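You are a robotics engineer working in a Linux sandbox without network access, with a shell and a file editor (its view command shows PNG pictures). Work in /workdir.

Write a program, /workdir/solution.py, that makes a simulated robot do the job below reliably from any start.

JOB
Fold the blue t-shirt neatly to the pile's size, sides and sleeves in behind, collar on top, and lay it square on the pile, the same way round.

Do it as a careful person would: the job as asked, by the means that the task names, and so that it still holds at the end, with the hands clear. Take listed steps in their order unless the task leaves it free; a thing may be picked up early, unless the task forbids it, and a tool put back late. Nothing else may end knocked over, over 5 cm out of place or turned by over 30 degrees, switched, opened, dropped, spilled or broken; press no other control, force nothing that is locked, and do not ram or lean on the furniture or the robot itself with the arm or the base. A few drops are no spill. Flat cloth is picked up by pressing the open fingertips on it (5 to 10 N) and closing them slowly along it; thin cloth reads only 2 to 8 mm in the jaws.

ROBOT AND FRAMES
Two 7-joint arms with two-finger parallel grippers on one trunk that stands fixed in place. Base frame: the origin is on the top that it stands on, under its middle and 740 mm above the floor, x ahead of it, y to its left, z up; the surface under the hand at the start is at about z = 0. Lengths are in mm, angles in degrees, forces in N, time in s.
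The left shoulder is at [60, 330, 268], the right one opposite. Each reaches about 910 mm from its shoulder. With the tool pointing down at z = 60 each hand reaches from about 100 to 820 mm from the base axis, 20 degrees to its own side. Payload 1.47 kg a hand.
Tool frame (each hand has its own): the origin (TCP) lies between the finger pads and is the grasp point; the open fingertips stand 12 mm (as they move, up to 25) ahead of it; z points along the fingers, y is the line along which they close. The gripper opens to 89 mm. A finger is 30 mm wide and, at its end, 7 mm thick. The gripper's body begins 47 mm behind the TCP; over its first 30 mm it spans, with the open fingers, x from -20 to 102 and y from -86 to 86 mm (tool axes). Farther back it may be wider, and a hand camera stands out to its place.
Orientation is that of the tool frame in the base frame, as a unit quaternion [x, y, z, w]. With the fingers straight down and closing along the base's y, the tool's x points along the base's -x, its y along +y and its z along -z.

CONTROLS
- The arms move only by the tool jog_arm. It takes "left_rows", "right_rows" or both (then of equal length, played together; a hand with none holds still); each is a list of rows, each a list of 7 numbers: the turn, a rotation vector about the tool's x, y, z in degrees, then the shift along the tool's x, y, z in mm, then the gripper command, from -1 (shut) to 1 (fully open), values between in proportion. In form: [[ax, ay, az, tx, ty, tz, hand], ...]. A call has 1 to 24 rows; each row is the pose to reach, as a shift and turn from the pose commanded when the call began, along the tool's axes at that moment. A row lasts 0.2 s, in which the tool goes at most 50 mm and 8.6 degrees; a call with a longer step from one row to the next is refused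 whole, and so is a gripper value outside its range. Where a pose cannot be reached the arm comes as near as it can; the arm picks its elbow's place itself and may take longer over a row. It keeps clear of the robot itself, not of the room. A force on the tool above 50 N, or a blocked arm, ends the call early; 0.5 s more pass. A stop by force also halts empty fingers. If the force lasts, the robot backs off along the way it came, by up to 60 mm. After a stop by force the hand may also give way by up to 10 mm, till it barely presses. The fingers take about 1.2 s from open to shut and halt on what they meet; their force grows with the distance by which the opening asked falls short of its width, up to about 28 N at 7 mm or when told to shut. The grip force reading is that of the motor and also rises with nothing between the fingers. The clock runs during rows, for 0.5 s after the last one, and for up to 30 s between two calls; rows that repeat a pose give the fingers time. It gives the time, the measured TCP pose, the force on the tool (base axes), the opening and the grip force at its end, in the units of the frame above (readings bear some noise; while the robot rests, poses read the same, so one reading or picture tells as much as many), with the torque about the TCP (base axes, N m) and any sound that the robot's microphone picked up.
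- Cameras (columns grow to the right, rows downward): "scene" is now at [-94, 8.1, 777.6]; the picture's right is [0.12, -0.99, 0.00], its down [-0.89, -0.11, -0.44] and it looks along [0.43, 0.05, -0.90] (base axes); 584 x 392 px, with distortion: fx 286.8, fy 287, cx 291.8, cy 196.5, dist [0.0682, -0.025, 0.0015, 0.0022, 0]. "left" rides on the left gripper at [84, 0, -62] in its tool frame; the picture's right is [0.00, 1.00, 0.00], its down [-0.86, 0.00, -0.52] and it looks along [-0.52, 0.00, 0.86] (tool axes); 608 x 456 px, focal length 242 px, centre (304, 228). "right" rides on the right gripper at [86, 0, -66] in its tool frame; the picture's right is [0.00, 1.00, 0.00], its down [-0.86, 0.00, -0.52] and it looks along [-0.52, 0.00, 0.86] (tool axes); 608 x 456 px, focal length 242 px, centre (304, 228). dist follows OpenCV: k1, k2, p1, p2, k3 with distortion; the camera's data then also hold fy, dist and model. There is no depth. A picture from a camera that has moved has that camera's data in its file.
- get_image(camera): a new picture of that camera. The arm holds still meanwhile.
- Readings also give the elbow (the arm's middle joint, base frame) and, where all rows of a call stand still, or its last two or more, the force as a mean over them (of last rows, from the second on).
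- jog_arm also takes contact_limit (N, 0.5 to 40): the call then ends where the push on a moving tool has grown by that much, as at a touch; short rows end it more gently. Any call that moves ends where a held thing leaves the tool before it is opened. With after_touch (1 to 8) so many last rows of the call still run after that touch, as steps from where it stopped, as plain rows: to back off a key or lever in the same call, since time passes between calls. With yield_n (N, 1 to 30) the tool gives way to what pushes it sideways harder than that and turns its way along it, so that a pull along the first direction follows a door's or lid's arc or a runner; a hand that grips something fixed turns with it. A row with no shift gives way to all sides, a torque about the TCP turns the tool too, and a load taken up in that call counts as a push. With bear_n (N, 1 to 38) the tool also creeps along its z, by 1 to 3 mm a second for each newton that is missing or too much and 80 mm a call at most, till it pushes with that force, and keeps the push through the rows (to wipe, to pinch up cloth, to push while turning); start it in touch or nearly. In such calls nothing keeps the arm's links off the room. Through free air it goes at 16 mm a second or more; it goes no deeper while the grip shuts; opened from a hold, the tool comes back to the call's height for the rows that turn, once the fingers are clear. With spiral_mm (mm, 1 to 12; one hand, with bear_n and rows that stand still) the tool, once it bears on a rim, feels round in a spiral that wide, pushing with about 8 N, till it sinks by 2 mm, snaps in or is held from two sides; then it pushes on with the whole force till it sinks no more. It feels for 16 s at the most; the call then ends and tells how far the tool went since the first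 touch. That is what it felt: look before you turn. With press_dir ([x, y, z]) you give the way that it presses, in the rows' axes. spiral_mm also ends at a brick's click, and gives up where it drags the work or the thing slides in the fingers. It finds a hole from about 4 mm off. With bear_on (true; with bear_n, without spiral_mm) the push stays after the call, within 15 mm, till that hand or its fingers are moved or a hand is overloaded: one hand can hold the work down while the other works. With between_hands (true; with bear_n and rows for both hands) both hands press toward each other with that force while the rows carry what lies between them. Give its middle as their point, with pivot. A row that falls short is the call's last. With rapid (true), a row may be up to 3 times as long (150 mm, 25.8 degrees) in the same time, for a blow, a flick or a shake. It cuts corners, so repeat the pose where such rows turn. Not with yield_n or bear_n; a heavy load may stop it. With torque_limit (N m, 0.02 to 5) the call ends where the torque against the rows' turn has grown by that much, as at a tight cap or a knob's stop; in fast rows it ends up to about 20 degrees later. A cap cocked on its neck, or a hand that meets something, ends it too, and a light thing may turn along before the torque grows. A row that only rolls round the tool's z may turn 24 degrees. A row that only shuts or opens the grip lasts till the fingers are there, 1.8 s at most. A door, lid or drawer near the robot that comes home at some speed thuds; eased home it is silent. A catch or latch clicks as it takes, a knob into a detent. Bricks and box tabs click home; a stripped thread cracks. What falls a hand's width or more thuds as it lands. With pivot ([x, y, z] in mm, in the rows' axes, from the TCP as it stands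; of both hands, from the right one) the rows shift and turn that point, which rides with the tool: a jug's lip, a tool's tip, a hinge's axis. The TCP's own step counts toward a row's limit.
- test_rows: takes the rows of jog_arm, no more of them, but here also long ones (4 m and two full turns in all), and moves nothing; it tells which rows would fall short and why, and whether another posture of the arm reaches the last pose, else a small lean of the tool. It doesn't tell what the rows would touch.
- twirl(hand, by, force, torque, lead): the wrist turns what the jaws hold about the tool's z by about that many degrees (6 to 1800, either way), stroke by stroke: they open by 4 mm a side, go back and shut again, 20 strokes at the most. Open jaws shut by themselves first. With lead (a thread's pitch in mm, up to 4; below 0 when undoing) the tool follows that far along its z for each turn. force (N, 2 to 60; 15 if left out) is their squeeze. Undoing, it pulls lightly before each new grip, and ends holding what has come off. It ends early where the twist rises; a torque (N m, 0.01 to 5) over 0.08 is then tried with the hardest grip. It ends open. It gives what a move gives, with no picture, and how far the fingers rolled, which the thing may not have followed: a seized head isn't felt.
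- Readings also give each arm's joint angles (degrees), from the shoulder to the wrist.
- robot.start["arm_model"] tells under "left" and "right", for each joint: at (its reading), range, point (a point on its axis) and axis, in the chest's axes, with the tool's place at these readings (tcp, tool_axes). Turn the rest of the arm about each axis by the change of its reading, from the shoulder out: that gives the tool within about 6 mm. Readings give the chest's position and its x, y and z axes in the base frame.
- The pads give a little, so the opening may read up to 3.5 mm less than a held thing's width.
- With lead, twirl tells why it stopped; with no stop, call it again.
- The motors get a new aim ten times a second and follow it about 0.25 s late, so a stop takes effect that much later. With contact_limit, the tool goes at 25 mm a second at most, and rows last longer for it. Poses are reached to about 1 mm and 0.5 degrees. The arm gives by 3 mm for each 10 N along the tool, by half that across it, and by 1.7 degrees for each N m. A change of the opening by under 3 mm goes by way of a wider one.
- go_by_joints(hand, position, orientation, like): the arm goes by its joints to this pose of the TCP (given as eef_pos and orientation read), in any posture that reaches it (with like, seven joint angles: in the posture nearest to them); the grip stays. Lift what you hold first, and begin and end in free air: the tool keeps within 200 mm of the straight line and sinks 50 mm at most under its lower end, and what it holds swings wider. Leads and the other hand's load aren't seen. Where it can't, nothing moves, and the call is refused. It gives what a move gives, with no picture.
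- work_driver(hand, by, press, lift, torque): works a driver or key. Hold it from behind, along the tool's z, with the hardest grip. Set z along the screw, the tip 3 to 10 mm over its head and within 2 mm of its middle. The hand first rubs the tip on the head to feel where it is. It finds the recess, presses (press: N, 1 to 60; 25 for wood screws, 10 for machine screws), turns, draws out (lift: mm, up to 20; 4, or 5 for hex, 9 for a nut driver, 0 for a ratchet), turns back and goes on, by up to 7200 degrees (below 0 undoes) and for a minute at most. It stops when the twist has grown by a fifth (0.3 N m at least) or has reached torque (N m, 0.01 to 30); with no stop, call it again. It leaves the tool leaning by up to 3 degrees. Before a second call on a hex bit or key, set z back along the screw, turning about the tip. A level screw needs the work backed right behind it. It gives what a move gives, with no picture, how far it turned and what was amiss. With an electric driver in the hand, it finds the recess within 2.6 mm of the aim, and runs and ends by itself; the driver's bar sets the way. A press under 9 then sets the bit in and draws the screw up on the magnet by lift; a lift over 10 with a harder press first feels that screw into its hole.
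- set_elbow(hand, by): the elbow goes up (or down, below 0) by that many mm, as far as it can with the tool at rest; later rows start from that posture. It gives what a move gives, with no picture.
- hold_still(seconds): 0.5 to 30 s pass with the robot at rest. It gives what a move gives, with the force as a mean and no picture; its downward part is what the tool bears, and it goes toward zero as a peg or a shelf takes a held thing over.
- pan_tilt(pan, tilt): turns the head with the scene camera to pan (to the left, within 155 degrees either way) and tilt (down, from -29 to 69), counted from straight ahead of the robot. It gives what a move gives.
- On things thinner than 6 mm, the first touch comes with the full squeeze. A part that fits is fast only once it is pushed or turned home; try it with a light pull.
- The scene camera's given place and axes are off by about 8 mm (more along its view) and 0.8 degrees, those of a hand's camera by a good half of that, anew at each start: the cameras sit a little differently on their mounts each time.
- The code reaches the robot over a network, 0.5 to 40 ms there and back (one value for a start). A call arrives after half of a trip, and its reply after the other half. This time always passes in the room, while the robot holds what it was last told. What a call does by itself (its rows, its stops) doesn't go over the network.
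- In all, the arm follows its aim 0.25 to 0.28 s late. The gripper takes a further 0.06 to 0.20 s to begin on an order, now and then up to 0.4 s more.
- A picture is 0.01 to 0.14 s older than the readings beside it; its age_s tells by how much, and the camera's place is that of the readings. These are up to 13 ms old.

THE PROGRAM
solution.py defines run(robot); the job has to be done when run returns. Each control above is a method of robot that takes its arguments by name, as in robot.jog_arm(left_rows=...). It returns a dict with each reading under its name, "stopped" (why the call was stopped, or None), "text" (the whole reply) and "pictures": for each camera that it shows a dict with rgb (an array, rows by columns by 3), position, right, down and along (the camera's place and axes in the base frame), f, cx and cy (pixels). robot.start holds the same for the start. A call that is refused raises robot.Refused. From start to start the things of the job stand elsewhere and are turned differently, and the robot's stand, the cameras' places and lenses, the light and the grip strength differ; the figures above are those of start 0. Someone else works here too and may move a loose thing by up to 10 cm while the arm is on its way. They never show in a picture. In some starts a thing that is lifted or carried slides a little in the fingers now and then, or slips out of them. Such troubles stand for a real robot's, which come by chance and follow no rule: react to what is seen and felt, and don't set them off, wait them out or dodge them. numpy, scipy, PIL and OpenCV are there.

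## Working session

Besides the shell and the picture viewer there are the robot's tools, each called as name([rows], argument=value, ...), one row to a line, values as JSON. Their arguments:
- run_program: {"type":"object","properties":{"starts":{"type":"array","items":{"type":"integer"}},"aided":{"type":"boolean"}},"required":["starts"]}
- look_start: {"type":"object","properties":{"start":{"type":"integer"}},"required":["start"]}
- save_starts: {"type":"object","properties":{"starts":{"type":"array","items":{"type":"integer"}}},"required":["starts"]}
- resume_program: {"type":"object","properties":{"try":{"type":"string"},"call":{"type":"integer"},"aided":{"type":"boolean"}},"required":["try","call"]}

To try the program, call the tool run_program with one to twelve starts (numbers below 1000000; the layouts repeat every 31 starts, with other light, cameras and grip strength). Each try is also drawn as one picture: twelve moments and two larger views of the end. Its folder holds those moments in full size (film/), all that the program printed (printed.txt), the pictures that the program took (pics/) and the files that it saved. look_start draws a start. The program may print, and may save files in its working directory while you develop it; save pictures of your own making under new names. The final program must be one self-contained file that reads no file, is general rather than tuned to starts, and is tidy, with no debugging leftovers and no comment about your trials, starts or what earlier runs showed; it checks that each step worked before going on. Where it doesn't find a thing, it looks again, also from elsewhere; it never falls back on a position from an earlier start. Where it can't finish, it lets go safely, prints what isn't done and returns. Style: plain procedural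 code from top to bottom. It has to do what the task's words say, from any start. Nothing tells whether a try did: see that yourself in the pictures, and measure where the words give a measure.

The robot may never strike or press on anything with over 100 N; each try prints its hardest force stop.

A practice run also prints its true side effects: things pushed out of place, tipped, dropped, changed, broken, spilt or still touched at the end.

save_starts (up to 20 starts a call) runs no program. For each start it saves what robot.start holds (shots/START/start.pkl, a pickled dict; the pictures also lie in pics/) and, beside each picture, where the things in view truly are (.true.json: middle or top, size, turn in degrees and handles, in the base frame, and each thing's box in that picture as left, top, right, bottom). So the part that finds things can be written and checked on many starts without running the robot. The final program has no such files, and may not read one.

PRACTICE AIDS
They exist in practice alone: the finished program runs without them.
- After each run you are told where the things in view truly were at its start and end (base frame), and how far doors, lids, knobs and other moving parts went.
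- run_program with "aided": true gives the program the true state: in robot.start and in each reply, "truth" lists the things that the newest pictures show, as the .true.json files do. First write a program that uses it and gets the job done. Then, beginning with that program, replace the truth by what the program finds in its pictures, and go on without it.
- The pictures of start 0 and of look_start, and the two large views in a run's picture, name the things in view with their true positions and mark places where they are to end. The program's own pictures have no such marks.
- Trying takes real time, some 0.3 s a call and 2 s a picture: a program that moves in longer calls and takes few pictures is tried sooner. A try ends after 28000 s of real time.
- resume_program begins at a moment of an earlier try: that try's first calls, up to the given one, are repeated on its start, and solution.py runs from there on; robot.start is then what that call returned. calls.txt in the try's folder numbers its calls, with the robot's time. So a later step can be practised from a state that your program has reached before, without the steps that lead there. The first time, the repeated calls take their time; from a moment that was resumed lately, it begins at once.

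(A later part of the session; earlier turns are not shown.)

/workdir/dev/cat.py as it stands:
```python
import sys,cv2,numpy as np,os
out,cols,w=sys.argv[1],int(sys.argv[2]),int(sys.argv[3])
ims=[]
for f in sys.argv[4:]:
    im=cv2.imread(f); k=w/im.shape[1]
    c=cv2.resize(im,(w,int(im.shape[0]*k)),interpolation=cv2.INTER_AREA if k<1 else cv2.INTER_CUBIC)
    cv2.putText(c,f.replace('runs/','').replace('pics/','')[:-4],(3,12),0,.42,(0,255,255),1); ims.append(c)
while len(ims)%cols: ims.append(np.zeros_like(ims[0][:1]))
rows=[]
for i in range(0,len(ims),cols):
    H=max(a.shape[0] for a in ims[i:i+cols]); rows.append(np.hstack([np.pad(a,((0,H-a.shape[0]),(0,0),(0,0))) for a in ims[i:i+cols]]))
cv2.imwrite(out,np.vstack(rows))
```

View /workdir/m1.png

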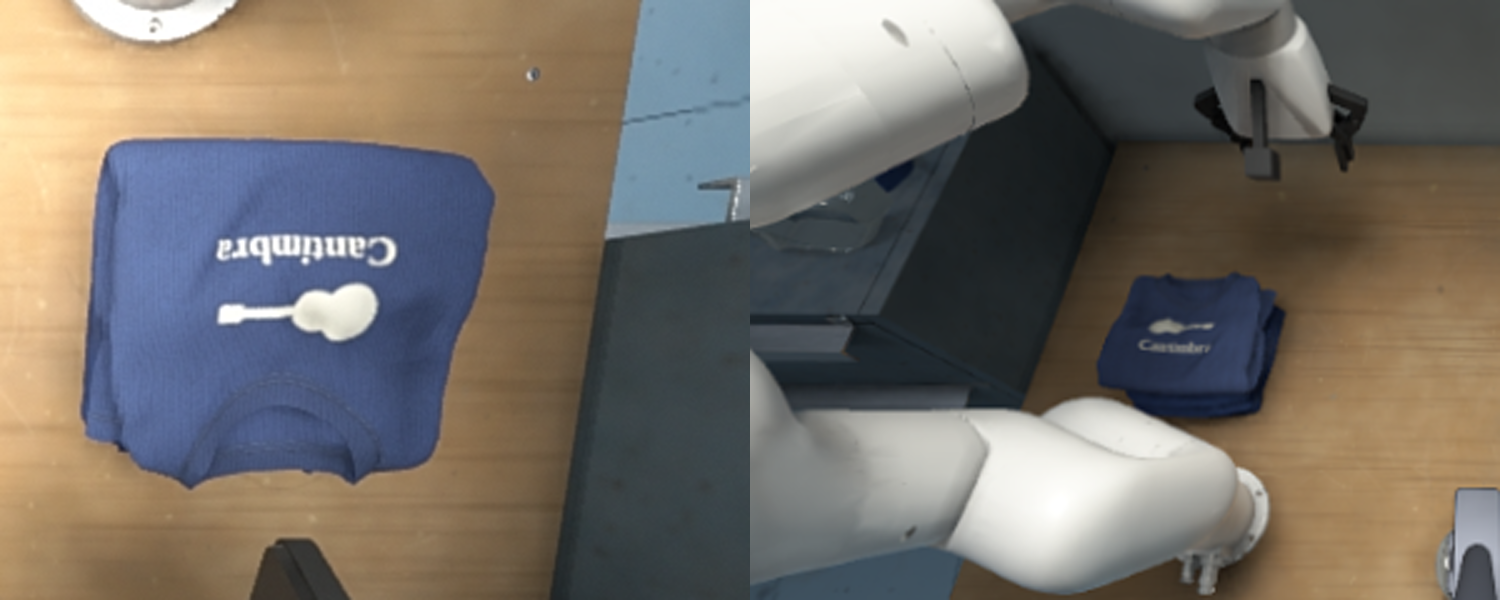

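```bash
cd /workdir && cat dev/main.py
```

```text
"""Folds the t-shirt to the pile's size and lays it on the pile.

The shirt is turned face down, its sides are folded in, the collar half is laid over the hem half,
and both hands carry the folded shirt to the pile. Lengths are in mm, angles in degrees.
"""
import cv2
import numpy as np
from scipy import ndimage
from scipy.optimize import least_squares
from scipy.spatial import cKDTree
from scipy.spatial.transform import Rotation

HANDS = ("left", "right")
SIDE = {"left": 1, "right": -1}
ARM_BASE = {"left": np.array([60, 330]), "right": np.array([60, -330])}
DOWN = Rotation.from_quat([0, 1, 0, 0])
TIP = 25.0            # from the TCP to the tips of the shut fingers
OPEN = 89.0
PRESS = 7.0           # N on the cloth while pinching
HOLDING = 1.2         # least opening that means cloth between the fingers
POSE = ("x", "y", "z", "yaw", "pitch", "roll", "grip")
MAP_X, MAP_Y = np.arange(0.0, 800.0), np.arange(-450.0, 720.0)
GRID = np.stack(np.meshgrid(MAP_X, MAP_Y, indexing="ij"), -1)
TRIES = 4

readings = {}         # the robot's newest readings
aim = {}              # each hand's commanded fingertip pose, laid out as in POSE
room = {}             # how far ahead the hands may work
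mounts = {}           # each hand camera's mount error: shift and turn in its own axes


class Trouble(Exception):
    """Something did not go as it should."""


# ---------------------------------------------------------------- moving

def attitude(yaw, pitch, roll):
    """Fingers down and closing along y at zero; pitch points them ahead, roll to the left."""
    lean = Rotation.from_rotvec([roll, -pitch, 0], degrees=True)
    return lean * Rotation.from_euler("z", yaw, degrees=True) * DOWN


def tool(hand):
    return np.array(readings[hand + "_eef_pos"], float), Rotation.from_quat(readings[hand + "_orientation"])


def heading(vector):
    return np.degrees(np.arctan2(vector[1], vector[0]))


def unit(angle):
    return np.array([np.cos(np.radians(angle)), np.sin(np.radians(angle))])


def measured_pose(hand, yaw_near):
    position, turn = tool(hand)
    fingers = turn.apply([0, 0, 1])
    axis = np.cross([0, 0, -1], fingers)
    lean = axis / max(np.linalg.norm(axis), 1e-9) * np.arccos(np.clip(-fingers[2], -1, 1))
    yaw = heading((Rotation.from_rotvec(lean).inv() * turn).apply([-1, 0, 0]))
    yaw += 360 * round((yaw_near - yaw) / 360)
    return np.r_[position + TIP * fingers, yaw, -np.degrees(lean[1]), np.degrees(lean[0])]


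def row_to(hand, pose):
    position, turn = tool(hand)
    goal = attitude(*pose[3:6])
    shift = turn.inv().apply(pose[:3] - TIP * goal.apply([0, 0, 1]) - position)
    grip = np.clip(2 * pose[6] / OPEN - 1, -1, 1)
    return np.r_[(turn.inv() * goal).as_rotvec(degrees=True), shift, grip].tolist()


def play(robot, tracks, **options):
    """Runs each hand through its list of poses, one pose a row."""
    count = len(next(iter(tracks.values())))
    size = int(np.ceil(count / np.ceil(count / 20)))
    for first in range(0, count, size):
        part = {hand: track[first:first + size] for hand, track in tracks.items()}
        rows = {hand + "_rows": [row_to(hand, pose) for pose in poses] for hand, poses in part.items()}
        readings.update(robot.jog_arm(**rows, **options))
        problem = readings["stopped"]
        for hand, poses in part.items():
            aim[hand] = np.array(poses[-1])
            actual = measured_pose(hand, aim[hand][3])
            if options:
                aim[hand][2] = actual[2]
            if np.linalg.norm(actual[:3] - aim[hand][:3]) > 12:
                problem = problem or f"the {hand} hand fell short of its aim"
        if problem:
            for hand in part:
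                aim[hand][:6] = measured_pose(hand, aim[hand][3])
            raise Trouble(problem)


def to(place=(), **fields):
    """A waypoint; what it leaves out stays as it was."""
    return dict(zip("xy", place), **fields)


def move(robot, ways, step=40.0):
    """Takes each hand through its waypoints, in step with the other."""
    now = {hand: aim[hand] for hand in ways}
    tracks = {hand: [] for hand in ways}
    for waypoints in zip(*ways.values()):
        goal = {hand: np.array([point.get(name, old) for name, old in zip(POSE, now[hand])], float)
                for hand, point in zip(ways, waypoints)}
        needed = [max(np.linalg.norm(change[:3]) / step, np.linalg.norm(change[3:6]) / 7.0)
                  for change in (goal[hand] - now[hand] for hand in ways)]
        count = max(1, int(np.ceil(max(needed))))
        for hand in ways:
            tracks[hand] += [np.r_[pose[:6], goal[hand][6]] for pose in np.linspace(now[hand], goal[hand], count + 1)[1:]]
        now = goal
    play(robot, tracks)


def move_both(robot, way, step=40.0):
    """Moves both hands along way(side), with side 1 for the left hand and -1 for the right."""
    move(robot, {hand: way(SIDE[hand]) for hand in HANDS}, step)


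def lean(hand, place):
    """The pitch that keeps the wrist far enough from the arm's own base to reach down at that place."""
    ahead, aside = place - ARM_BASE[hand]
    return -np.degrees(np.arcsin(np.clip((np.sqrt(max(225 ** 2 - aside ** 2, 0)) - ahead) / 300, 0, 0.4)))


def holding():
    return all(readings[hand + "_grip_width"] > HOLDING for hand in HANDS)


def go_clear(robot, left_yaw=0, right_yaw=0):
    """Lifts and parts the open hands, then sets each arm elbow up with its hand at the given yaw."""
    move(robot, {hand: [to(z=max(aim[hand][2], 130)), to((400, s * max(s * aim[hand][1], 200)), z=260, pitch=0, roll=0, grip=OPEN)]
                 for hand, s in SIDE.items()})
    for (hand, s), yaw in zip(SIDE.items(), (left_yaw, right_yaw)):
        for place in ((400, 200 * s), (440, 240 * s), (380, 270 * s)):
            bearing = s * heading(place - ARM_BASE[hand])
            try:
                readings.update(robot.go_by_joints(
                    hand=hand, position=[*place, 260 + TIP], orientation=attitude(yaw, 0, 0).as_quat().tolist(),
                    like=[-bearing, -30, 0, 135, 0, 70, s * yaw - bearing - 175]))
            except robot.Refused:
                continue
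            aim[hand] = np.r_[measured_pose(hand, yaw), OPEN]
            break
        else:
            raise Trouble(f"the {hand} arm found no way into its working posture")


# ---------------------------------------------------------------- seeing

def disc(radius):
    return cv2.getStructuringElement(cv2.MORPH_ELLIPSE, (2 * radius + 1, 2 * radius + 1))


def grow(mask, radius):
    return cv2.dilate(mask.astype(np.uint8), disc(radius)) > 0


def trim(mask, radius):
    return cv2.morphologyEx(mask.astype(np.uint8), cv2.MORPH_OPEN, disc(radius)) > 0


def look(robot, hand):
    """A picture from a hand's camera, with the blue cloth, its white print and the bare wood marked."""
    picture = robot.get_image(camera=hand)["pictures"][hand]
    red, green, blue = cv2.GaussianBlur(picture["rgb"].astype(np.float32), (0, 0), 0.7).transpose(2, 0, 1)
    rows, columns = np.indices(red.shape)
    across, down = np.abs(columns - picture["cx"]) / picture["f"], (rows - picture["cy"]) / picture["f"]
    past_fingers = (down < 0.08) | ((across < (readings[hand + "_grip_width"] - 26) / 220) & (down < 0.6))

    hue, depth = (blue - red) / (blue + red + 6), (blue - green) / (blue + green + 6)
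    warm = (hue < -0.08) & (red > 60) & past_fingers
    hue -= np.median(hue[warm]) if warm.mean() > 0.03 else -0.23
    depth -= np.median(depth[warm]) if warm.mean() > 0.03 else -0.14
    cloth = grow(trim((hue > 0.37) & (depth > 0.22), 1), 2) & (hue > 0.23) & past_fingers
    wood = grow(trim((hue < 0.11) & (red > 45), 1), 2) & (hue <= 0.23) & past_fingers
    white = ndimage.binary_fill_holes(cloth) & ~cloth & (hue > 0.13) & (red > 110)
    return dict(picture, hand=hand, cloth=cloth, wood=wood, white=white, grey=green)


def camera_pose(view, mount=None):
    """The camera's place and its axes (as columns), with the error of its mount taken out."""
    mount = mounts[view["hand"]] if mount is None else mount
    axes = np.array([view["right"], view["down"], view["along"]]).T
    return view["position"] + axes @ mount[:3], axes @ Rotation.from_rotvec(mount[3:], degrees=True).as_matrix()


def to_plane(view, pixels, z, mount=None):
    place, axes = camera_pose(view, mount)
    rays = np.c_[(pixels - [view["cx"], view["cy"]]) / view["f"], np.ones(len(pixels))] @ axes.T
    return place[:2] + rays[:, :2] * (z - place[2]) / np.minimum(rays[:, 2:], -1e-3)


def from_above(view, layer, z):
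    """A layer of the picture, laid on the level plane at height z; one cell is a square millimetre."""
    place, axes = camera_pose(view)
    lens = np.array([[view["f"], 0, view["cx"]], [0, view["f"], view["cy"]], [0, 0, 1]])
    plane = np.array([[0, 1, MAP_X[0] - place[0]], [1, 0, MAP_Y[0] - place[1]], [0, 0, z - place[2]]])
    flat = cv2.warpPerspective(view[layer].astype(np.float32), lens @ axes.T @ plane, (len(MAP_Y), len(MAP_X)),
                               flags=cv2.INTER_LINEAR | cv2.WARP_INVERSE_MAP)
    return flat * ((GRID - place[:2]) @ axes[:2, 2] + (z - place[2]) * axes[2, 2] > 0)


def seen(views, layer, z):
    return np.any([from_above(view, layer, z) > 0.5 for view in views], 0)


def patches(views, z, least=12000):
    """The pieces of cloth, largest first: where some camera sees cloth and none sees wood."""
    cloth = ndimage.binary_fill_holes(seen(views, "cloth", z) & ~seen(views, "wood", z))
    labels, count = ndimage.label(trim(cloth, 3))
    sizes = np.bincount(labels.ravel(), minlength=count + 1)[1:]
    return [labels == index + 1 for index in np.argsort(-sizes) if sizes[index] >= least]


def at(mask, points):
    cells = np.clip(np.round(points - GRID[0, 0]).astype(int), 0, np.array(mask.shape) - 1)
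    return mask[cells[..., 0], cells[..., 1]]


def edge_pixels(view):
    """Points on the border between cloth and wood, and the points one pixel further along it."""
    here, further = [np.zeros((0, 2))], [np.zeros((0, 2))]
    by_wood = grow(view["wood"], 1) & ~grow(~view["wood"] & ~view["cloth"], 3)
    for contour in cv2.findContours(view["cloth"].astype(np.uint8), cv2.RETR_EXTERNAL, cv2.CHAIN_APPROX_NONE)[0]:
        contour = contour[:, 0]
        line = ndimage.gaussian_filter1d(contour.astype(float), 1.5, axis=0, mode="wrap")
        along = np.roll(line, -2, 0) - np.roll(line, 2, 0)
        along /= np.linalg.norm(along, axis=1, keepdims=True) + 1e-9
        line += 0.5 * along[:, ::-1] * [-1, 1]
        good = by_wood[contour[:, 1], contour[:, 0]]
        here.append(line[good])
        further.append((line + along)[good])
    return np.vstack(here), np.vstack(further)


def calibrate(views, shirt, z=2.0):
    """Finds the cameras' mount errors from the flat shirt's outline, which has to agree in all views."""
    around, edges = grow(shirt, 20), []
    for view in views:
        here, further = edge_pixels(view)
        good = at(around, to_plane(view, here, z))
        if good.sum() > 60:
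            edges.append((view, here[good], further[good]))

    def outlines(errors, which=1):
        trial = dict(zip(HANDS, errors.reshape(2, 6)))
        return [to_plane(edge[0], edge[which], z, trial[edge[0]["hand"]]) for edge in edges]

    def misfit(errors):
        lines = outlines(errors)
        gaps = [((lines[a][i] - lines[b][j]) * normal).sum(1) for a, i, b, j, normal in pairs]
        return np.concatenate(gaps + [errors / np.tile([3, 3, 7, 0.4, 0.4, 0.4], 2)])

    errors = np.zeros(12)
    for gate in (20, 10, 5, 4):
        lines, pairs = outlines(errors), []
        for b, further in enumerate(outlines(errors, 2)):
            normals = (further - lines[b])[:, ::-1] * [1, -1]
            normals /= np.linalg.norm(normals, axis=1, keepdims=True) + 1e-9
            for a in range(b):
                gap, nearest = cKDTree(lines[b]).query(lines[a])
                good = np.flatnonzero(gap < gate)[::4]
                pairs.append((a, good, b, nearest[good], normals[nearest[good]]))
        fit = least_squares(misfit, errors, loss="soft_l1", f_scale=1.5)
        errors = fit.x
    mounts.update(zip(HANDS, errors.reshape(2, 6)))
    return np.median(np.abs(fit.fun))


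# ---------------------------------------------------------------- measuring
# A shape is a piece of cloth in its own frame: v runs along it from its one end, u to the left of its middle line.

def spot(shape, v, u):
    return shape["origin"] + v * unit(shape["angle"]) + u * unit(shape["angle"] + 90)


def own(shape, points):
    """The v and u of points given in the base frame."""
    offset = points - shape["origin"]
    return offset @ unit(shape["angle"]), offset @ unit(shape["angle"] + 90)


def side_edge(shape, side, v, half=8):
    """How far the cloth reaches to that side of the middle line at v."""
    band = np.abs(shape["v"] - v) <= half
    if not band.any():
        raise Trouble("the shirt's outline is not as expected")
    return (side * shape["u"][band]).max()


def end_edge(shape, u, half=3):
    """How far the cloth reaches along v at u."""
    band = np.abs(shape["u"] - u) <= half
    if not band.any():
        raise Trouble("the shirt's outline is not as expected")
    return shape["v"][band].max()


def measure(mask, angle, straight=(0.05, 0.5)):
    """Lays a frame on the cloth, along the middle of the given part of its length; angle is a first guess."""
    points = GRID[mask]
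    shape = dict(mask=mask, origin=points.mean(0), angle=angle, area=len(points))
    for again in (True, True, True, False):
        v, u = own(shape, points)
        start = np.percentile(v, 0.3) - 1
        shape.update(origin=spot(shape, start, 0), v=v - start, u=u, length=v.max() - start)
        stations = np.linspace(*straight, 12) * shape["length"]
        left, right = (np.array([side_edge(shape, side, v, 1) for v in stations]) for side in (1, -1))
        shape["width"] = np.median(left + right)
        if again:
            line = least_squares(lambda p: p[0] + p[1] * stations - (left - right) / 2, [0, 0], loss="soft_l1").x
            shape.update(origin=spot(shape, 0, line[0]), angle=shape["angle"] + np.degrees(np.arctan(line[1])))
    return shape


def collar_direction(mask):
    """The shirt's line of symmetry, taken toward the end with the sleeves."""
    points = GRID[mask][::40]
    middle, best = points.mean(0), (-1, 0)
    for angle in range(-180, 180, 3):
        v, u = own(dict(origin=middle, angle=angle), points)
        if v[np.abs(u) > 0.8 * np.abs(u).max()].mean() > 0:
            best = max(best, (at(mask, points - 2 * np.outer(u, unit(angle + 90))).mean(), angle))
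    return best[1]


def survey(robot, shift=0):
    """Looks down on the work place with both cameras."""
    go_clear(robot)
    move_both(robot, lambda s: [to((room["far"] - 150 - shift, 115 * s), z=330 + shift / 2, pitch=-22)])
    return [look(robot, hand) for hand in HANDS]


def find_shirt(robot, pile, z=3):
    """The shirt's outline on the table, and how much of its print shows."""
    views = []
    for shift in (0, 90):
        views += survey(robot, shift)
        found = [mask for mask in patches(views, z) if not at(mask, pile["middle"])]
        if found:
            border = grow(found[0], 6) & ~grow(found[0], 3)
            if seen(views, "wood", z)[border].mean() > 0.9 or shift:
                return found[0], (seen(views, "white", z) & found[0]).sum()
    raise Trouble("the shirt is not to be seen on the table")


def first_look(robot):
    """Looks at the table from several sides. Gives the shirt's outline, the pile's place and the table's far edge."""
    for attempt in range(TRIES):
        mounts.update({hand: np.zeros(6) for hand in HANDS})
        room["far"] = 550
        views = survey(robot, 30 * attempt)
        for yaw in (180, 270):
            go_clear(robot, yaw, -yaw)
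            views += [look(robot, hand) for hand in HANDS]
        found = patches(views, 2)
        if len(found) >= 2 and calibrate(views, found[0]) < 1.5:
            found = patches(views, 2)
            wood = seen(views, "wood", 0)[:, np.abs(MAP_Y) < 120].mean(1)
            if len(found) >= 2:
                room["far"] = min(600, MAP_X[wood > 0.6].max() - 100)
                return found[0], GRID[found[1]].mean(0)
    raise Trouble("the shirt and the pile were not both found")


def look_from_above(robot, place, aside=0):
    move(robot, {"left": [to(place + [50, -aside], z=290, yaw=0, pitch=-22, roll=0, grip=OPEN)]})
    return look(robot, "left")


def find_pile(robot, guess):
    """The top of the pile: its height from two pictures, then its outline from straight above."""
    go_clear(robot)
    for attempt in range(TRIES):
        beside, above = look_from_above(robot, guess, 140), look_from_above(robot, guess)
        found = patches([above], 40, 20000)
        if not found:
            guess = guess + 60 * unit(120 * attempt)
            continue
        mask = min(found, key=lambda mask: np.linalg.norm(GRID[mask].mean(0) - guess))
        inner = ~grow(~mask, 25)
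        heights = np.arange(10.0, 160.0, 2.0)
        match = [np.corrcoef(*(from_above(view, "grey", z)[inner] for view in (beside, above)))[0, 1] for z in heights]
        top = heights[np.nanargmax(match)]
        mask = max(patches([above], top - 8, 0), key=lambda other: (other & mask).sum())
        middle, size, angle = cv2.minAreaRect(GRID[mask].astype(np.float32))
        quarters = round(angle / 90)
        length, width = size[::-1] if quarters % 2 else size
        if np.linalg.norm(middle - guess) < 35 and np.nanmax(match) > 0.6:
            return dict(middle=np.array(middle), angle=angle - 90 * quarters, length=length, width=width, top=top, mask=mask)
        guess = np.array(middle)
    raise Trouble("the pile was not found")


def has_moved(robot, mask):
    """Whether the hand cameras now see bare wood where the cloth was."""
    views = [look(robot, hand) for hand in HANDS]
    return trim(seen(views, "wood", 1) & ~grow(~mask, 8), 3).sum() > 300


# ---------------------------------------------------------------- handling cloth

def pinch(robot, grasps, mask, opening=40, height=8, roll=0):
    """Pinches the cloth's edge with both hands. A grasp is (place of the inner finger, way out over the edge, yaw)."""
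    def above(hand, z, aside=0):
        place, outward, yaw = grasps[hand]
        return to(place + outward * (opening / 2 + aside), z=z, yaw=yaw, pitch=lean(hand, place + outward * opening / 2),
                  roll=-roll * SIDE[hand], grip=opening)

    move(robot, {hand: [above(hand, 130, roll), above(hand, height + 35)] for hand in HANDS})
    if has_moved(robot, mask):
        raise Trouble("the shirt has been moved")
    move(robot, {hand: [above(hand, height)] for hand in HANDS})
    play(robot, {hand: [aim[hand]] * 3 for hand in HANDS}, bear_n=PRESS)
    closing = {hand: np.r_[grasps[hand][1] * opening / 2, 0, 0, 0, 0, opening] for hand in HANDS}
    play(robot, {hand: [aim[hand] - part * closing[hand] for part in (0.2, 0.4, 0.6, 0.8, 1, 1, 1)] for hand in HANDS},
         bear_n=PRESS)
    if not holding():
        raise Trouble("a pinch took no cloth")


def carry(robot, ways, step=20.0):
    move(robot, ways, step)
    if not holding():
        raise Trouble("the cloth slipped out of a hand")


def let_go(robot):
    """Opens the fingers and lifts them off the cloth."""
    move(robot, {hand: [to(grip=45), to(), to(), to(z=max(aim[hand][2], 130))] for hand in HANDS}, 15)


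def arch(start, end, rise, land):
    """Waypoints that take a pinched edge over to the other side of a fold."""
    return [to(start + (end - start) * (1 - np.cos(turn)) / 2, z=2 + rise * np.sin(turn) + (land - 2) * turn / np.pi)
            for turn in np.linspace(0, np.pi, 13)[1:]]


def turn_over(robot, shirt, middle):
    """Lifts the shirt by its shoulders and lays it face down along y = middle, the hem toward the far edge."""
    far, u = room["far"], shirt["width"] / 2 + 5
    v = (end_edge(shirt, u) + end_edge(shirt, -u)) / 2 - 34
    go_clear(robot, 90, -90)
    pinch(robot, {hand: (spot(shirt, v, u * s), unit(shirt["angle"]), shirt["angle"] + 90 * s) for hand, s in SIDE.items()},
          shirt["mask"])
    carry(robot, {hand: [to(spot(shirt, v - 30, u * s), z=95), to((far - 220, middle + u * s), z=v - 30, yaw=90 * s, pitch=0),
                         to(x=far - 130, z=v + 65), to(x=far, pitch=15)] for hand, s in SIDE.items()}, 25)
    u -= 5
    end = far - v - 38
    carry(robot, {hand: [to(y=middle + u * s, z=v + 20), to(x=far - 60, z=v - 35, pitch=20), to(x=end + 145, z=130),
                         to(x=end + 55, z=35, pitch=15), to(x=end, z=10, pitch=0)] for hand, s in SIDE.items()})
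    # A brisk stroke of the opening fingers unrolls the pinched shoulders.
    stroke = {hand: [np.array([end - back, middle + (u - inward) * s]) for back, inward in ((42, 5), (80, 15))] for hand, s in SIDE.items()}
    move(robot, {hand: [to(grip=50), to(first, z=11, pitch=lean(hand, first)), to(last, z=19, pitch=lean(hand, last)), to(z=55),
                        to(x=end - 15, z=130, pitch=0)] for hand, (first, last) in stroke.items()}, 48)


def smooth_collar(robot, shirt, length):
    """Strokes a collar that lies folded back outward, while the other hand holds the shirt down."""
    yaw = shirt["angle"] % 360 - 180
    hold, start = spot(shirt, 75, 0), spot(shirt, length - 165, 0)
    go_clear(robot, 180, 0)
    move(robot, {"left": [to((hold[0], 130), z=200, yaw=yaw + 180), to(hold, z=80), to(z=0)]})
    play(robot, {"left": [aim["left"]] * 4}, bear_n=8, bear_on=True)
    move(robot, {"right": [to((start[0], -100), z=150, yaw=yaw), to(start, z=80, grip=80), to(z=4)]})
    move(robot, {"right": [to(spot(shirt, length + 10, 0)), to(z=130), to((250, -200))]}, 20)


def fold_side(robot, shirt, side, line):
    """Folds one side in, by the sleeve and the side seam; line is the fold's distance from the middle line."""
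    outward = side * unit(shirt["angle"] + 90)
    reach = side * shirt["u"]
    sleeve_tip = shirt["v"][reach > reach.max() - 3].mean()
    sleeve_hand, hem_hand = HANDS if outward[1] > 0 else HANDS[::-1]
    holds = {sleeve_hand: (sleeve_tip - 10, reach.max() - 35), hem_hand: (32, side_edge(shirt, side, 32) - 27)}
    wipes = {sleeve_hand: 65, hem_hand: 30}
    yaw = shirt["angle"] % 360 - 180
    starts = {hand: spot(shirt, v, side * u) for hand, (v, u) in holds.items()}
    ends = {hand: spot(shirt, v, side * (2 * line - u)) for hand, (v, u) in holds.items()}
    go_clear(robot)
    move(robot, {hand: [to(x=starts[hand][0], z=200)] for hand in HANDS})
    pinch(robot, {hand: (starts[hand], outward, yaw) for hand in HANDS}, shirt["mask"])
    carry(robot, {hand: arch(starts[hand], ends[hand], 0.7 * (holds[hand][1] - line), 21) for hand in HANDS})
    move(robot, {hand: [to(grip=36), to(), to(ends[hand] - wipes[hand] * outward, z=25), to(z=130)] for hand in HANDS}, 20)
    move(robot, {hand: [to(y=200 * s, z=200)] for hand, s in SIDE.items()})


def fold_in_half(robot, strip):
    """Lays the collar half over the hem half."""
    apart = 66
    middle = (side_edge(strip, 1, strip["length"] - 60) - side_edge(strip, -1, strip["length"] - 60)) / 2
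    v = (end_edge(strip, middle + apart) + end_edge(strip, middle - apart)) / 2 - 32
    starts = {hand: spot(strip, v, middle - apart * s) for hand, s in SIDE.items()}
    ends = {hand: spot(strip, strip["length"] - v - 12, -apart * s) for hand, s in SIDE.items()}
    outward, yaw = unit(strip["angle"]), strip["angle"] % 360 - 180
    go_clear(robot, 270, -270)
    pinch(robot, {hand: (starts[hand], outward, yaw + 270 * s) for hand, s in SIDE.items()}, strip["mask"])
    carry(robot, {hand: arch(starts[hand], ends[hand], 90, 18) for hand in HANDS})
    move(robot, {hand: [to(grip=36), to(), to(ends[hand] - 30 * outward, pitch=7, z=20), to(ends[hand] - 60 * outward, pitch=14), to(z=60),
                        to(ends[hand], z=130)] for hand in HANDS}, 20)


def lay_on_pile(robot, packet, pile):
    """Carries the folded shirt by its sides, near the collar, and lays it on the pile from the fold onward."""
    v, bite = packet["length"] - 52, 34
    edges = {hand: side_edge(packet, s, v, 12) for hand, s in SIDE.items()}
    yaw = {"left": 180, "right": 0}
    go_clear(robot, 180, 0)
    pinch(robot, {hand: (spot(packet, v, (edges[hand] - bite) * s), s * unit(packet["angle"] + 90), packet["angle"] + yaw[hand])
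                  for hand, s in SIDE.items()}, packet["mask"], opening=48, height=14, roll=18)
    u = {hand: (edges[hand] - bite + 2) * s for hand, s in SIDE.items()}
    carry(robot, {hand: [to(spot(packet, v - back, u[hand]), z=z) for back, z in ((10, 60), (60, 150), (110, 200), (130, 250))]
                  for hand in HANDS})
    goal = dict(origin=pile["middle"] - packet["length"] / 2 * unit(pile["angle"]), angle=pile["angle"])
    roll = {"left": -18, "right": np.interp(np.linalg.norm(spot(goal, v, u["right"]) - ARM_BASE["right"]), [640, 800], [18, 35])}
    carry(robot, {hand: [to(spot(goal, 90, u[hand]), z=pile["top"] + v + 55, yaw=pile["angle"] + yaw[hand], pitch=-15, roll=roll[hand])]
                  for hand in HANDS}, 25)
    way = ((35, v + 25, -15), (40, v - 10, -15), (v - 55, v - 50, -10), (v - 15, 50, -3), (v, 13, 0))
    carry(robot, {hand: [to(spot(goal, along, u[hand]), z=pile["top"] + z, pitch=pitch) for along, z, pitch in way] for hand in HANDS}, 15)
    move(robot, {hand: [to(spot(goal, v, u[hand] + 15 * s), grip=40), to(),
                        to(spot(goal, v, u[hand] + 30 * s), z=pile["top"] + 70), to(z=250)] for hand, s in SIDE.items()}, 15)
    move(robot, {"right": [to((400, -100), roll=0)]})


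def fold_and_stack(robot):
    mask, pile_place = first_look(robot)
    pile = find_pile(robot, pile_place)
    shirt = measure(mask, collar_direction(mask))
    turn_over(robot, shirt, min(0, pile["middle"][1] - pile["width"] / 2 - shirt["u"].max() - 55))
    length = shirt["length"]
    for attempt in range(TRIES):
        shirt = measure(find_shirt(robot, pile)[0], 180)
        if min(end_edge(shirt, 50, 12), end_edge(shirt, -50, 12)) > length - 20:
            break
        smooth_collar(robot, shirt, length)
    for side in (-1, 1):
        fold_side(robot, shirt, side, pile["width"] / 2 + 3)
        mask, _ = find_shirt(robot, pile)
        v, u = own(shirt, GRID[mask])
        shirt = dict(shirt, mask=mask, v=v, u=u)
    fold_in_half(robot, measure(mask, 180, (0.05, 0.85)))
    pile = find_pile(robot, pile["middle"])
    mask, _ = find_shirt(robot, pile, 10)
    lay_on_pile(robot, measure(mask, 0, (0.1, 0.9)), pile)
    find_pile(robot, pile["middle"])
    go_clear(robot)


def run(robot):
    readings.update(robot.start)
    for hand in HANDS:
        aim[hand] = np.r_[measured_pose(hand, 0), OPEN]
    try:
        fold_and_stack(robot)
    except (Trouble, robot.Refused) as trouble:
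        print("Not done:", trouble)
```

```bash
cd /workdir && cat dev/wrap.py && cat dev/rep.py && ls dev runs | head -150
```

```text
# ================= development wrapper
import pickle, traceback
_D = dict(n=0, views=[], log=[])
_look, _find_shirt, _find_pile, _pinch, _first, _run, _moved = look, find_shirt, find_pile, pinch, first_look, run, has_moved
def _log(*a): _D['log'].append(' '.join(str(x) for x in a))
def _i(a): return str(np.round(a).astype(int).tolist()).replace(' ', '')
class _Spy:
    def __init__(s, r): s.r = r
    def __getattr__(s, k):
        f = getattr(s.r, k)
        if k in ('start', 'Refused'): return f
        def g(**kw):
            out = f(**kw)
            if k == 'get_image': _D['truth'] = out.get('truth')
            if 'left_joint angles' in out: _D.setdefault('j', []).append(f"{out['time_s']} {k[:3]} " + ' '.join(_i(out[h + '_eef_pos']) + _i(out[h + '_joint angles']) + f"w{out[h + '_grip_width']}" for h in HANDS))
            if out.get('stopped'): _log('STOP', k, out['text'][-200:].replace('\n', ' '))
            return out
        return g
def look(robot, hand):
    v = _look(robot, hand); _D['views'].append(v); return v
def _truth():
    for t in _D.get('truth') or []:
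        if t['name'] == 'blue t-shirt': return f"T own{_i(t['own_corners'])} neck{_i(t['neck'])} top{t['top_z']} cor{_i(np.array(t['corners'])[:, :2])} c{_i(t['centre'])}"
    return ''
def _save(name, view, z, mask, box):
    im = np.dstack([from_above(dict(view, c=view['rgb'][..., k]), 'c', z) for k in (2, 1, 0)]).astype(np.uint8)
    im[mask & grow(~mask, 1) & ((GRID.sum(-1) // 4) % 2 == 0)] = (0, 255, 0)
    x0, x1, y0, y1 = box
    im = im[(MAP_X >= x0) & (MAP_X < x1)][:, (MAP_Y >= y0) & (MAP_Y < y1)][::-1, ::-1]
    cv2.imwrite(f"top_{_D['n']}{name}.png", im); _D['n'] += 1
def first_look(robot):
    out = _first(robot); pickle.dump(dict(mounts), open('mounts.pkl', 'wb')); s = measure(out[0], collar_direction(out[0]))
    _log('first', _i(s['origin']), round(s['angle'], 1), _i([s['length'], s['width'], s['area']]), 'far', room['far'], *[m.round(1) for m in mounts.values()]); return out
def find_shirt(robot, pile, z=3, **k):
    out = _find_shirt(robot, pile, z, **k); _save('s', _D['views'][-2], z, out[0], (100, 600, -260, 260))
    r = cv2.minAreaRect(GRID[out[0]].astype('f4'))
    _log('shirt', _D['n'] - 1, _i(r[0]), _i(r[1]), round(r[2], 1), 'area', out[0].sum(), 'white', out[1], _truth()); return out
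def find_pile(robot, guess):
    p = _find_pile(robot, guess); m = np.round(guess)
    _save('p', _D['views'][-1], p['top'] - 8, p['mask'], (m[0] - 130, m[0] + 130, m[1] - 130, m[1] + 130))
    _log('pile', _D['n'] - 1, _i(p['middle']), round(p['angle'], 1), _i([p['length'], p['width'], p['top']]), _truth()); return p
def pinch(robot, *a, **k):
    try: return _pinch(robot, *a, **k)
    finally: _log('pinch', readings['time_s'], *[f"{_i(aim[h][:3])} w{readings[h + '_grip_width']}" for h in HANDS])
IDS = {(307, -30): 0, (316, -35): 1, (260, -2): 2, (328, -22): 3, (254, -27): 4, (323, -63): 5, (302, -44): 6, (315, 63): 7, (251, -33): 8, (334, -50): 9, (260, 80): 10, (315, -101): 11, (296, -57): 12, (316, -51): 13, (283, -14): 14, (293, -29): 15, (301, -21): 16, (306, 59): 17, (269, -26): 18, (276, 41): 19, (275, -44): 20, (278, -74): 21, (333, -36): 22, (285, -28): 23, (291, -56): 24, (301, -89): 25, (292, -28): 26, (257, -5): 27, (252, -63): 28, (312, -59): 29, (289, -40): 30}
V = {}
def variant(i): pass
def run(robot):
    for t in robot.start.get('truth') or []:
        if t['name'] == 'blue t-shirt': variant(IDS.get((int(t['centre'][0]), int(t['centre'][1])), -1))
    try: _run(_Spy(robot))
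    except Exception: print(traceback.format_exc()[-900:])
    finally:
        _log('end', *[f"{_i(aim[h])} {_i(readings[h + '_joint angles'])}" for h in HANDS])
        open('joints.txt', 'w').write('\n'.join(_D.get('j', [])) + '\n')
        open('log.txt', 'w').write('\n'.join(_D['log']) + '\n')
import sys,glob,re,os,subprocess
run=sys.argv[1]; which=sys.argv[2]; starts=sys.argv[3:]
# which: comma list of stage indices counted from the strip (0 = strip, -2 = flat, 2 = packet, 3 = final)
files=[]
for s in starts:
    d=f'runs/{run}_start{s}'; L=open(d+'/log.txt').read().split('\n')
    tops=sorted(glob.glob(d+'/top_*.png'),key=lambda f:int(re.search(r'top_(\d+)',f).group(1)))
    ps=[i for i,f in enumerate(tops) if f.endswith('p.png')]
    k=ps[1]-1 if len(ps)>1 else len(tops)-1
    for w in which.split(','):
        i=k+int(w); files.append(tops[i] if 0<=i<len(tops) else tops[-1])
subprocess.run(['python','dev/cat.py','m1.png',os.environ.get('C','4'),os.environ.get('W','400')]+files)
dev:
c1.py
c2.py
cat.py
clear.py
e1.py
e10.py
e2.py
e3.py
e4.py
e5.py
e6.py
e7.py
e8.py
e9.py
kin.py
lib.py
main.py
mont.py
rep.py
res.py
v1.py
vis.py
viz.py
wrap.py
x1.py

runs:
002_start1
004_start2
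005_start2
006_start0
007_start0
007_start1
007_start2
007_start3
008_start0
008_start1
008_start2
008_start3
008_start4
008_start5
008_start8
008_start9
009_start0
009_start1
009_start2
009_start3
009_start4
009_start5
009_start8
009_start9
010_start0
010_start1
010_start11
010_start2
010_start3
010_start4
010_start5
010_start6
010_start8
010_start9
011_start10
011_start14
011_start18
011_start19
011_start21
011_start25
011_start5
011_start7
012_start8
013_start8
014_start8
015_start19
015_start21
015_start5
015_start7
016_start7
017_start7
018_start7
019_start7
020_start10
020_start14
020_start16
020_start17
020_start19
020_start21
020_start25
020_start7
021_start11
021_start13
021_start14
021_start16
021_start19
021_start22
021_start25
021_start7
022_start13
```

```bash
cd /workdir && cat dev/main.py dev/wrap.py > solution.py && cp dev/main.py dev/main_v1.py && python -c "import ast;ast.parse(open('solution.py').read())"
```

```text
(no output)
```

run_program(starts=[11,25,19,10,17,0,5,8], aided=true)

```text
start 11: the program ran to its end; ended at 254 s after 132 calls; force stops 0; side effects: none; picture: runs/023_start11/film.png
truly, at the start (base frame, mm): blue t-shirt middle [315.0, -101.0, 2.0], its own corners (two of the hem, then the upper outer ends) [[121.0, 63.0, 2.0], [100.0, -237.0, 2.0], [399.0, -338.0, 3.0], [432.0, 121.0, 3.0]], the middle of its top edge [494.0, -114.0, 2.0], 100% lying open; folded blue t-shirt middle [287.0, 333.0, 51.0], turned -90.0 degrees; folded blue t-shirt middle [282.0, 334.0, 30.0], turned -89.0 degrees; folded blue t-shirt middle [288.0, 328.0, 10.0], turned -91.0 degrees
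truly, at the end (base frame, mm): blue t-shirt middle [277.0, 334.0, 74.0], its own corners (two of the hem, then the upper outer ends) [[365.0, 378.0, 71.0], [360.0, 289.0, 70.0], [277.0, 366.0, 66.0], [290.0, 302.0, 71.0]], the middle of its top edge [368.0, 333.0, 72.0], 27% lying open; folded blue t-shirt middle [287.0, 333.0, 51.0], turned -90.0 degrees; folded blue t-shirt middle [282.0, 334.0, 30.0], turned -89.0 degrees; folded blue t-shirt middle [288.0, 328.0, 10.0], turned -91.0 degrees

start 25: the program ran to its end; ended at 250 s after 132 calls; force stops 0; side effects: none; picture: runs/023_start25/film.png
truly, at the start (base frame, mm): blue t-shirt middle [301.0, -89.0, 2.0], its own corners (two of the hem, then the upper outer ends) [[166.0, 126.0, 2.0], [56.0, -154.0, 2.0], [311.0, -340.0, 3.0], [480.0, 88.0, 3.0]], the middle of its top edge [469.0, -155.0, 2.0], 100% lying open; folded blue t-shirt middle [287.0, 333.0, 51.0], turned -90.0 degrees; folded blue t-shirt middle [282.0, 334.0, 30.0], turned -89.0 degrees; folded blue t-shirt middle [288.0, 328.0, 10.0], turned -91.0 degrees
truly, at the end (base frame, mm): blue t-shirt middle [276.0, 334.0, 76.0], its own corners (two of the hem, then the upper outer ends) [[350.0, 369.0, 71.0], [345.0, 298.0, 69.0], [290.0, 371.0, 74.0], [289.0, 300.0, 74.0]], the middle of its top edge [370.0, 331.0, 63.0], 25% lying open; folded blue t-shirt middle [287.0, 333.0, 51.0], turned -90.0 degrees; folded blue t-shirt middle [282.0, 334.0, 30.0], turned -89.0 degrees; folded blue t-shirt middle [288.0, 328.0, 10.0], turned -91.0 degrees

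start 19: the program ran to its end; ended at 229 s after 120 calls; force stops 0; side effects: shop tee is still touched; picture: runs/023_start19/film.png
truly, at the start (base frame, mm): blue t-shirt middle [276.0, 41.0, 2.0], its own corners (two of the hem, then the upper outer ends) [[29.0, 99.0, 2.0], [147.0, -178.0, 2.0], [460.0, -131.0, 3.0], [278.0, 292.0, 3.0]], the middle of its top edge [442.0, 112.0, 2.0], 100% lying open; folded blue t-shirt middle [237.0, 483.0, 51.0], turned -90.0 degrees; folded blue t-shirt middle [238.0, 478.0, 10.0], turned -91.0 degrees
truly, at the end (base frame, mm): blue t-shirt middle [146.0, 484.0, 195.0], its own corners (two of the hem, then the upper outer ends) [[206.0, 526.0, 191.0], [198.0, 447.0, 200.0], [145.0, 512.0, 202.0], [155.0, 455.0, 220.0]], the middle of its top edge [216.0, 485.0, 181.0], 18% lying open; folded blue t-shirt middle [237.0, 483.0, 51.0], turned -90.0 degrees; folded blue t-shirt middle [232.0, 484.0, 30.0], turned -89.0 degrees; folded blue t-shirt middle [238.0, 478.0, 10.0], turned -91.0 degrees; safety goggles middle [334.0, 855.0, 247.0], turned -90.0 degrees
Not done: the left hand fell short of its aim

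start 10: the program ran to its end; ended at 295 s after 147 calls; force stops 0; side effects: none; picture: runs/023_start10/film.png
truly, at the start (base frame, mm): blue t-shirt middle [260.0, 80.0, 2.0], its own corners (two of the hem, then the upper outer ends) [[60.0, 237.0, 2.0], [50.0, -63.0, 3.0], [353.0, -154.0, 3.0], [369.0, 306.0, 3.0]], the middle of its top edge [440.0, 74.0, 2.0], 100% lying open; folded blue t-shirt middle [287.0, 483.0, 51.0], turned -90.0 degrees; folded blue t-shirt middle [282.0, 484.0, 30.0], turned -89.0 degrees; folded blue t-shirt middle [288.0, 478.0, 10.0], turned -91.0 degrees
truly, at the end (base frame, mm): blue t-shirt middle [277.0, 481.0, 74.0], its own corners (two of the hem, then the upper outer ends) [[357.0, 519.0, 70.0], [355.0, 451.0, 71.0], [281.0, 505.0, 66.0], [304.0, 439.0, 75.0]], the middle of its top edge [369.0, 484.0, 65.0], 25% lying open; folded blue t-shirt middle [289.0, 480.0, 51.0], turned -90.0 degrees; folded blue t-shirt middle [283.0, 480.0, 30.0], turned -89.0 degrees; folded blue t-shirt middle [290.0, 475.0, 10.0], turned -92.0 degrees

start 17: the program ran to its end; ended at 286 s after 147 calls; force stops 0; side effects: none; picture: runs/023_start17/film.png
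truly, at the start (base frame, mm): blue t-shirt middle [306.0, 59.0, 2.0], its own corners (two of the hem, then the upper outer ends) [[68.0, 147.0, 2.0], [151.0, -142.0, 2.0], [467.0, -134.0, 3.0], [340.0, 308.0, 3.0]], the middle of its top edge [480.0, 109.0, 2.0], 100% lying open; folded blue t-shirt middle [287.0, 483.0, 51.0], turned -90.0 degrees; folded blue t-shirt middle [282.0, 484.0, 30.0], turned -89.0 degrees; folded blue t-shirt middle [288.0, 478.0, 10.0], turned -91.0 degrees
truly, at the end (base frame, mm): blue t-shirt middle [275.0, 489.0, 75.0], its own corners (two of the hem, then the upper outer ends) [[355.0, 523.0, 70.0], [352.0, 444.0, 71.0], [288.0, 509.0, 66.0], [282.0, 454.0, 79.0]], the middle of its top edge [372.0, 489.0, 63.0], 28% lying open; folded blue t-shirt middle [287.0, 483.0, 51.0], turned -90.0 degrees; folded blue t-shirt middle [282.0, 484.0, 30.0], turned -89.0 degrees; folded blue t-shirt middle [288.0, 478.0, 10.0], turned -91.0 degrees

start 0: the program ran to its end; ended at 191 s after 106 calls; force stops 0; side effects: shop tee is still touched; picture: runs/023_start0/film.png
truly, at the start (base frame, mm): blue t-shirt middle [307.0, -30.0, 2.0], its own corners (two of the hem, then the upper outer ends) [[95.0, 112.0, 2.0], [109.0, -189.0, 2.0], [418.0, -255.0, 3.0], [398.0, 205.0, 3.0]], the middle of its top edge [487.0, -22.0, 2.0], 100% lying open; folded blue t-shirt middle [287.0, 383.0, 51.0], turned -90.0 degrees; folded blue t-shirt middle [282.0, 384.0, 30.0], turned -89.0 degrees; folded blue t-shirt middle [288.0, 378.0, 10.0], turned -91.0 degrees
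truly, at the end (base frame, mm): blue t-shirt middle [359.0, -3.0, 7.0], its own corners (two of the hem, then the upper outer ends) [[553.0, 49.0, 20.0], [551.0, -47.0, 20.0], [262.0, 31.0, 18.0], [273.0, -36.0, 14.0]], the middle of its top edge [198.0, -1.0, 15.0], 54% lying open; folded blue t-shirt middle [288.0, 378.0, 10.0], turned -91.0 degrees; folded blue t-shirt middle [282.0, 384.0, 30.0], turned -89.0 degrees; folded blue t-shirt middle [287.0, 383.0, 51.0], turned -90.0 degrees
Not done: a pinch took no cloth

start 5: the program ran to its end; ended at 163 s after 92 calls; force stops 0; side effects: shop tee is still touched; picture: runs/023_start5/film.png
truly, at the start (base frame, mm): blue t-shirt middle [323.0, -63.0, 2.0], its own corners (two of the hem, then the upper outer ends) [[100.0, 60.0, 2.0], [139.0, -239.0, 3.0], [452.0, -279.0, 3.0], [394.0, 178.0, 3.0]], the middle of its top edge [501.0, -41.0, 2.0], 100% lying open; folded blue t-shirt middle [287.0, 383.0, 51.0], turned -90.0 degrees; folded blue t-shirt middle [282.0, 384.0, 30.0], turned -89.0 degrees; folded blue t-shirt middle [288.0, 378.0, 10.0], turned -91.0 degrees
truly, at the end (base frame, mm): blue t-shirt middle [360.0, -3.0, 7.0], its own corners (two of the hem, then the upper outer ends) [[554.0, 41.0, 11.0], [552.0, -64.0, 30.0], [267.0, 28.0, 20.0], [267.0, -35.0, 15.0]], the middle of its top edge [195.0, -4.0, 9.0], 55% lying open; folded blue t-shirt middle [288.0, 378.0, 10.0], turned -91.0 degrees; folded blue t-shirt middle [282.0, 384.0, 30.0], turned -89.0 degrees; folded blue t-shirt middle [287.0, 383.0, 51.0], turned -90.0 degrees
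Not done: a pinch took no cloth

start 8: the program ran to its end; ended at 97 s after 50 calls; force stops 1, the hardest at 60 N; side effects: shop tee is still touched; picture: runs/023_start8/film.png
truly, at the start (base frame, mm): blue t-shirt middle [251.0, -33.0, 2.0], its own corners (two of the hem, then the upper outer ends) [[74.0, 150.0, 2.0], [23.0, -146.0, 3.0], [311.0, -277.0, 3.0], [389.0, 177.0, 3.0]], the middle of its top edge [428.0, -63.0, 2.0], 100% lying open; folded blue t-shirt middle [287.0, 383.0, 51.0], turned -90.0 degrees; folded blue t-shirt middle [282.0, 384.0, 30.0], turned -89.0 degrees; folded blue t-shirt middle [288.0, 378.0, 10.0], turned -91.0 degrees
truly, at the end (base frame, mm): blue t-shirt middle [306.0, -5.0, 7.0], its own corners (two of the hem, then the upper outer ends) [[504.0, 62.0, 18.0], [464.0, -77.0, 6.0], [246.0, -188.0, 11.0], [281.0, 194.0, 14.0]], the middle of its top edge [183.0, -1.0, 20.0], 69% lying open; folded blue t-shirt middle [288.0, 378.0, 10.0], turned -91.0 degrees; folded blue t-shirt middle [282.0, 384.0, 30.0], turned -89.0 degrees; folded blue t-shirt middle [287.0, 383.0, 51.0], turned -90.0 degrees
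Not done: stopped in row 10 (left hand): the force on the tool passed its limit at 60 N (the readings are from after the stop); the commanded pose is now the measured one
```

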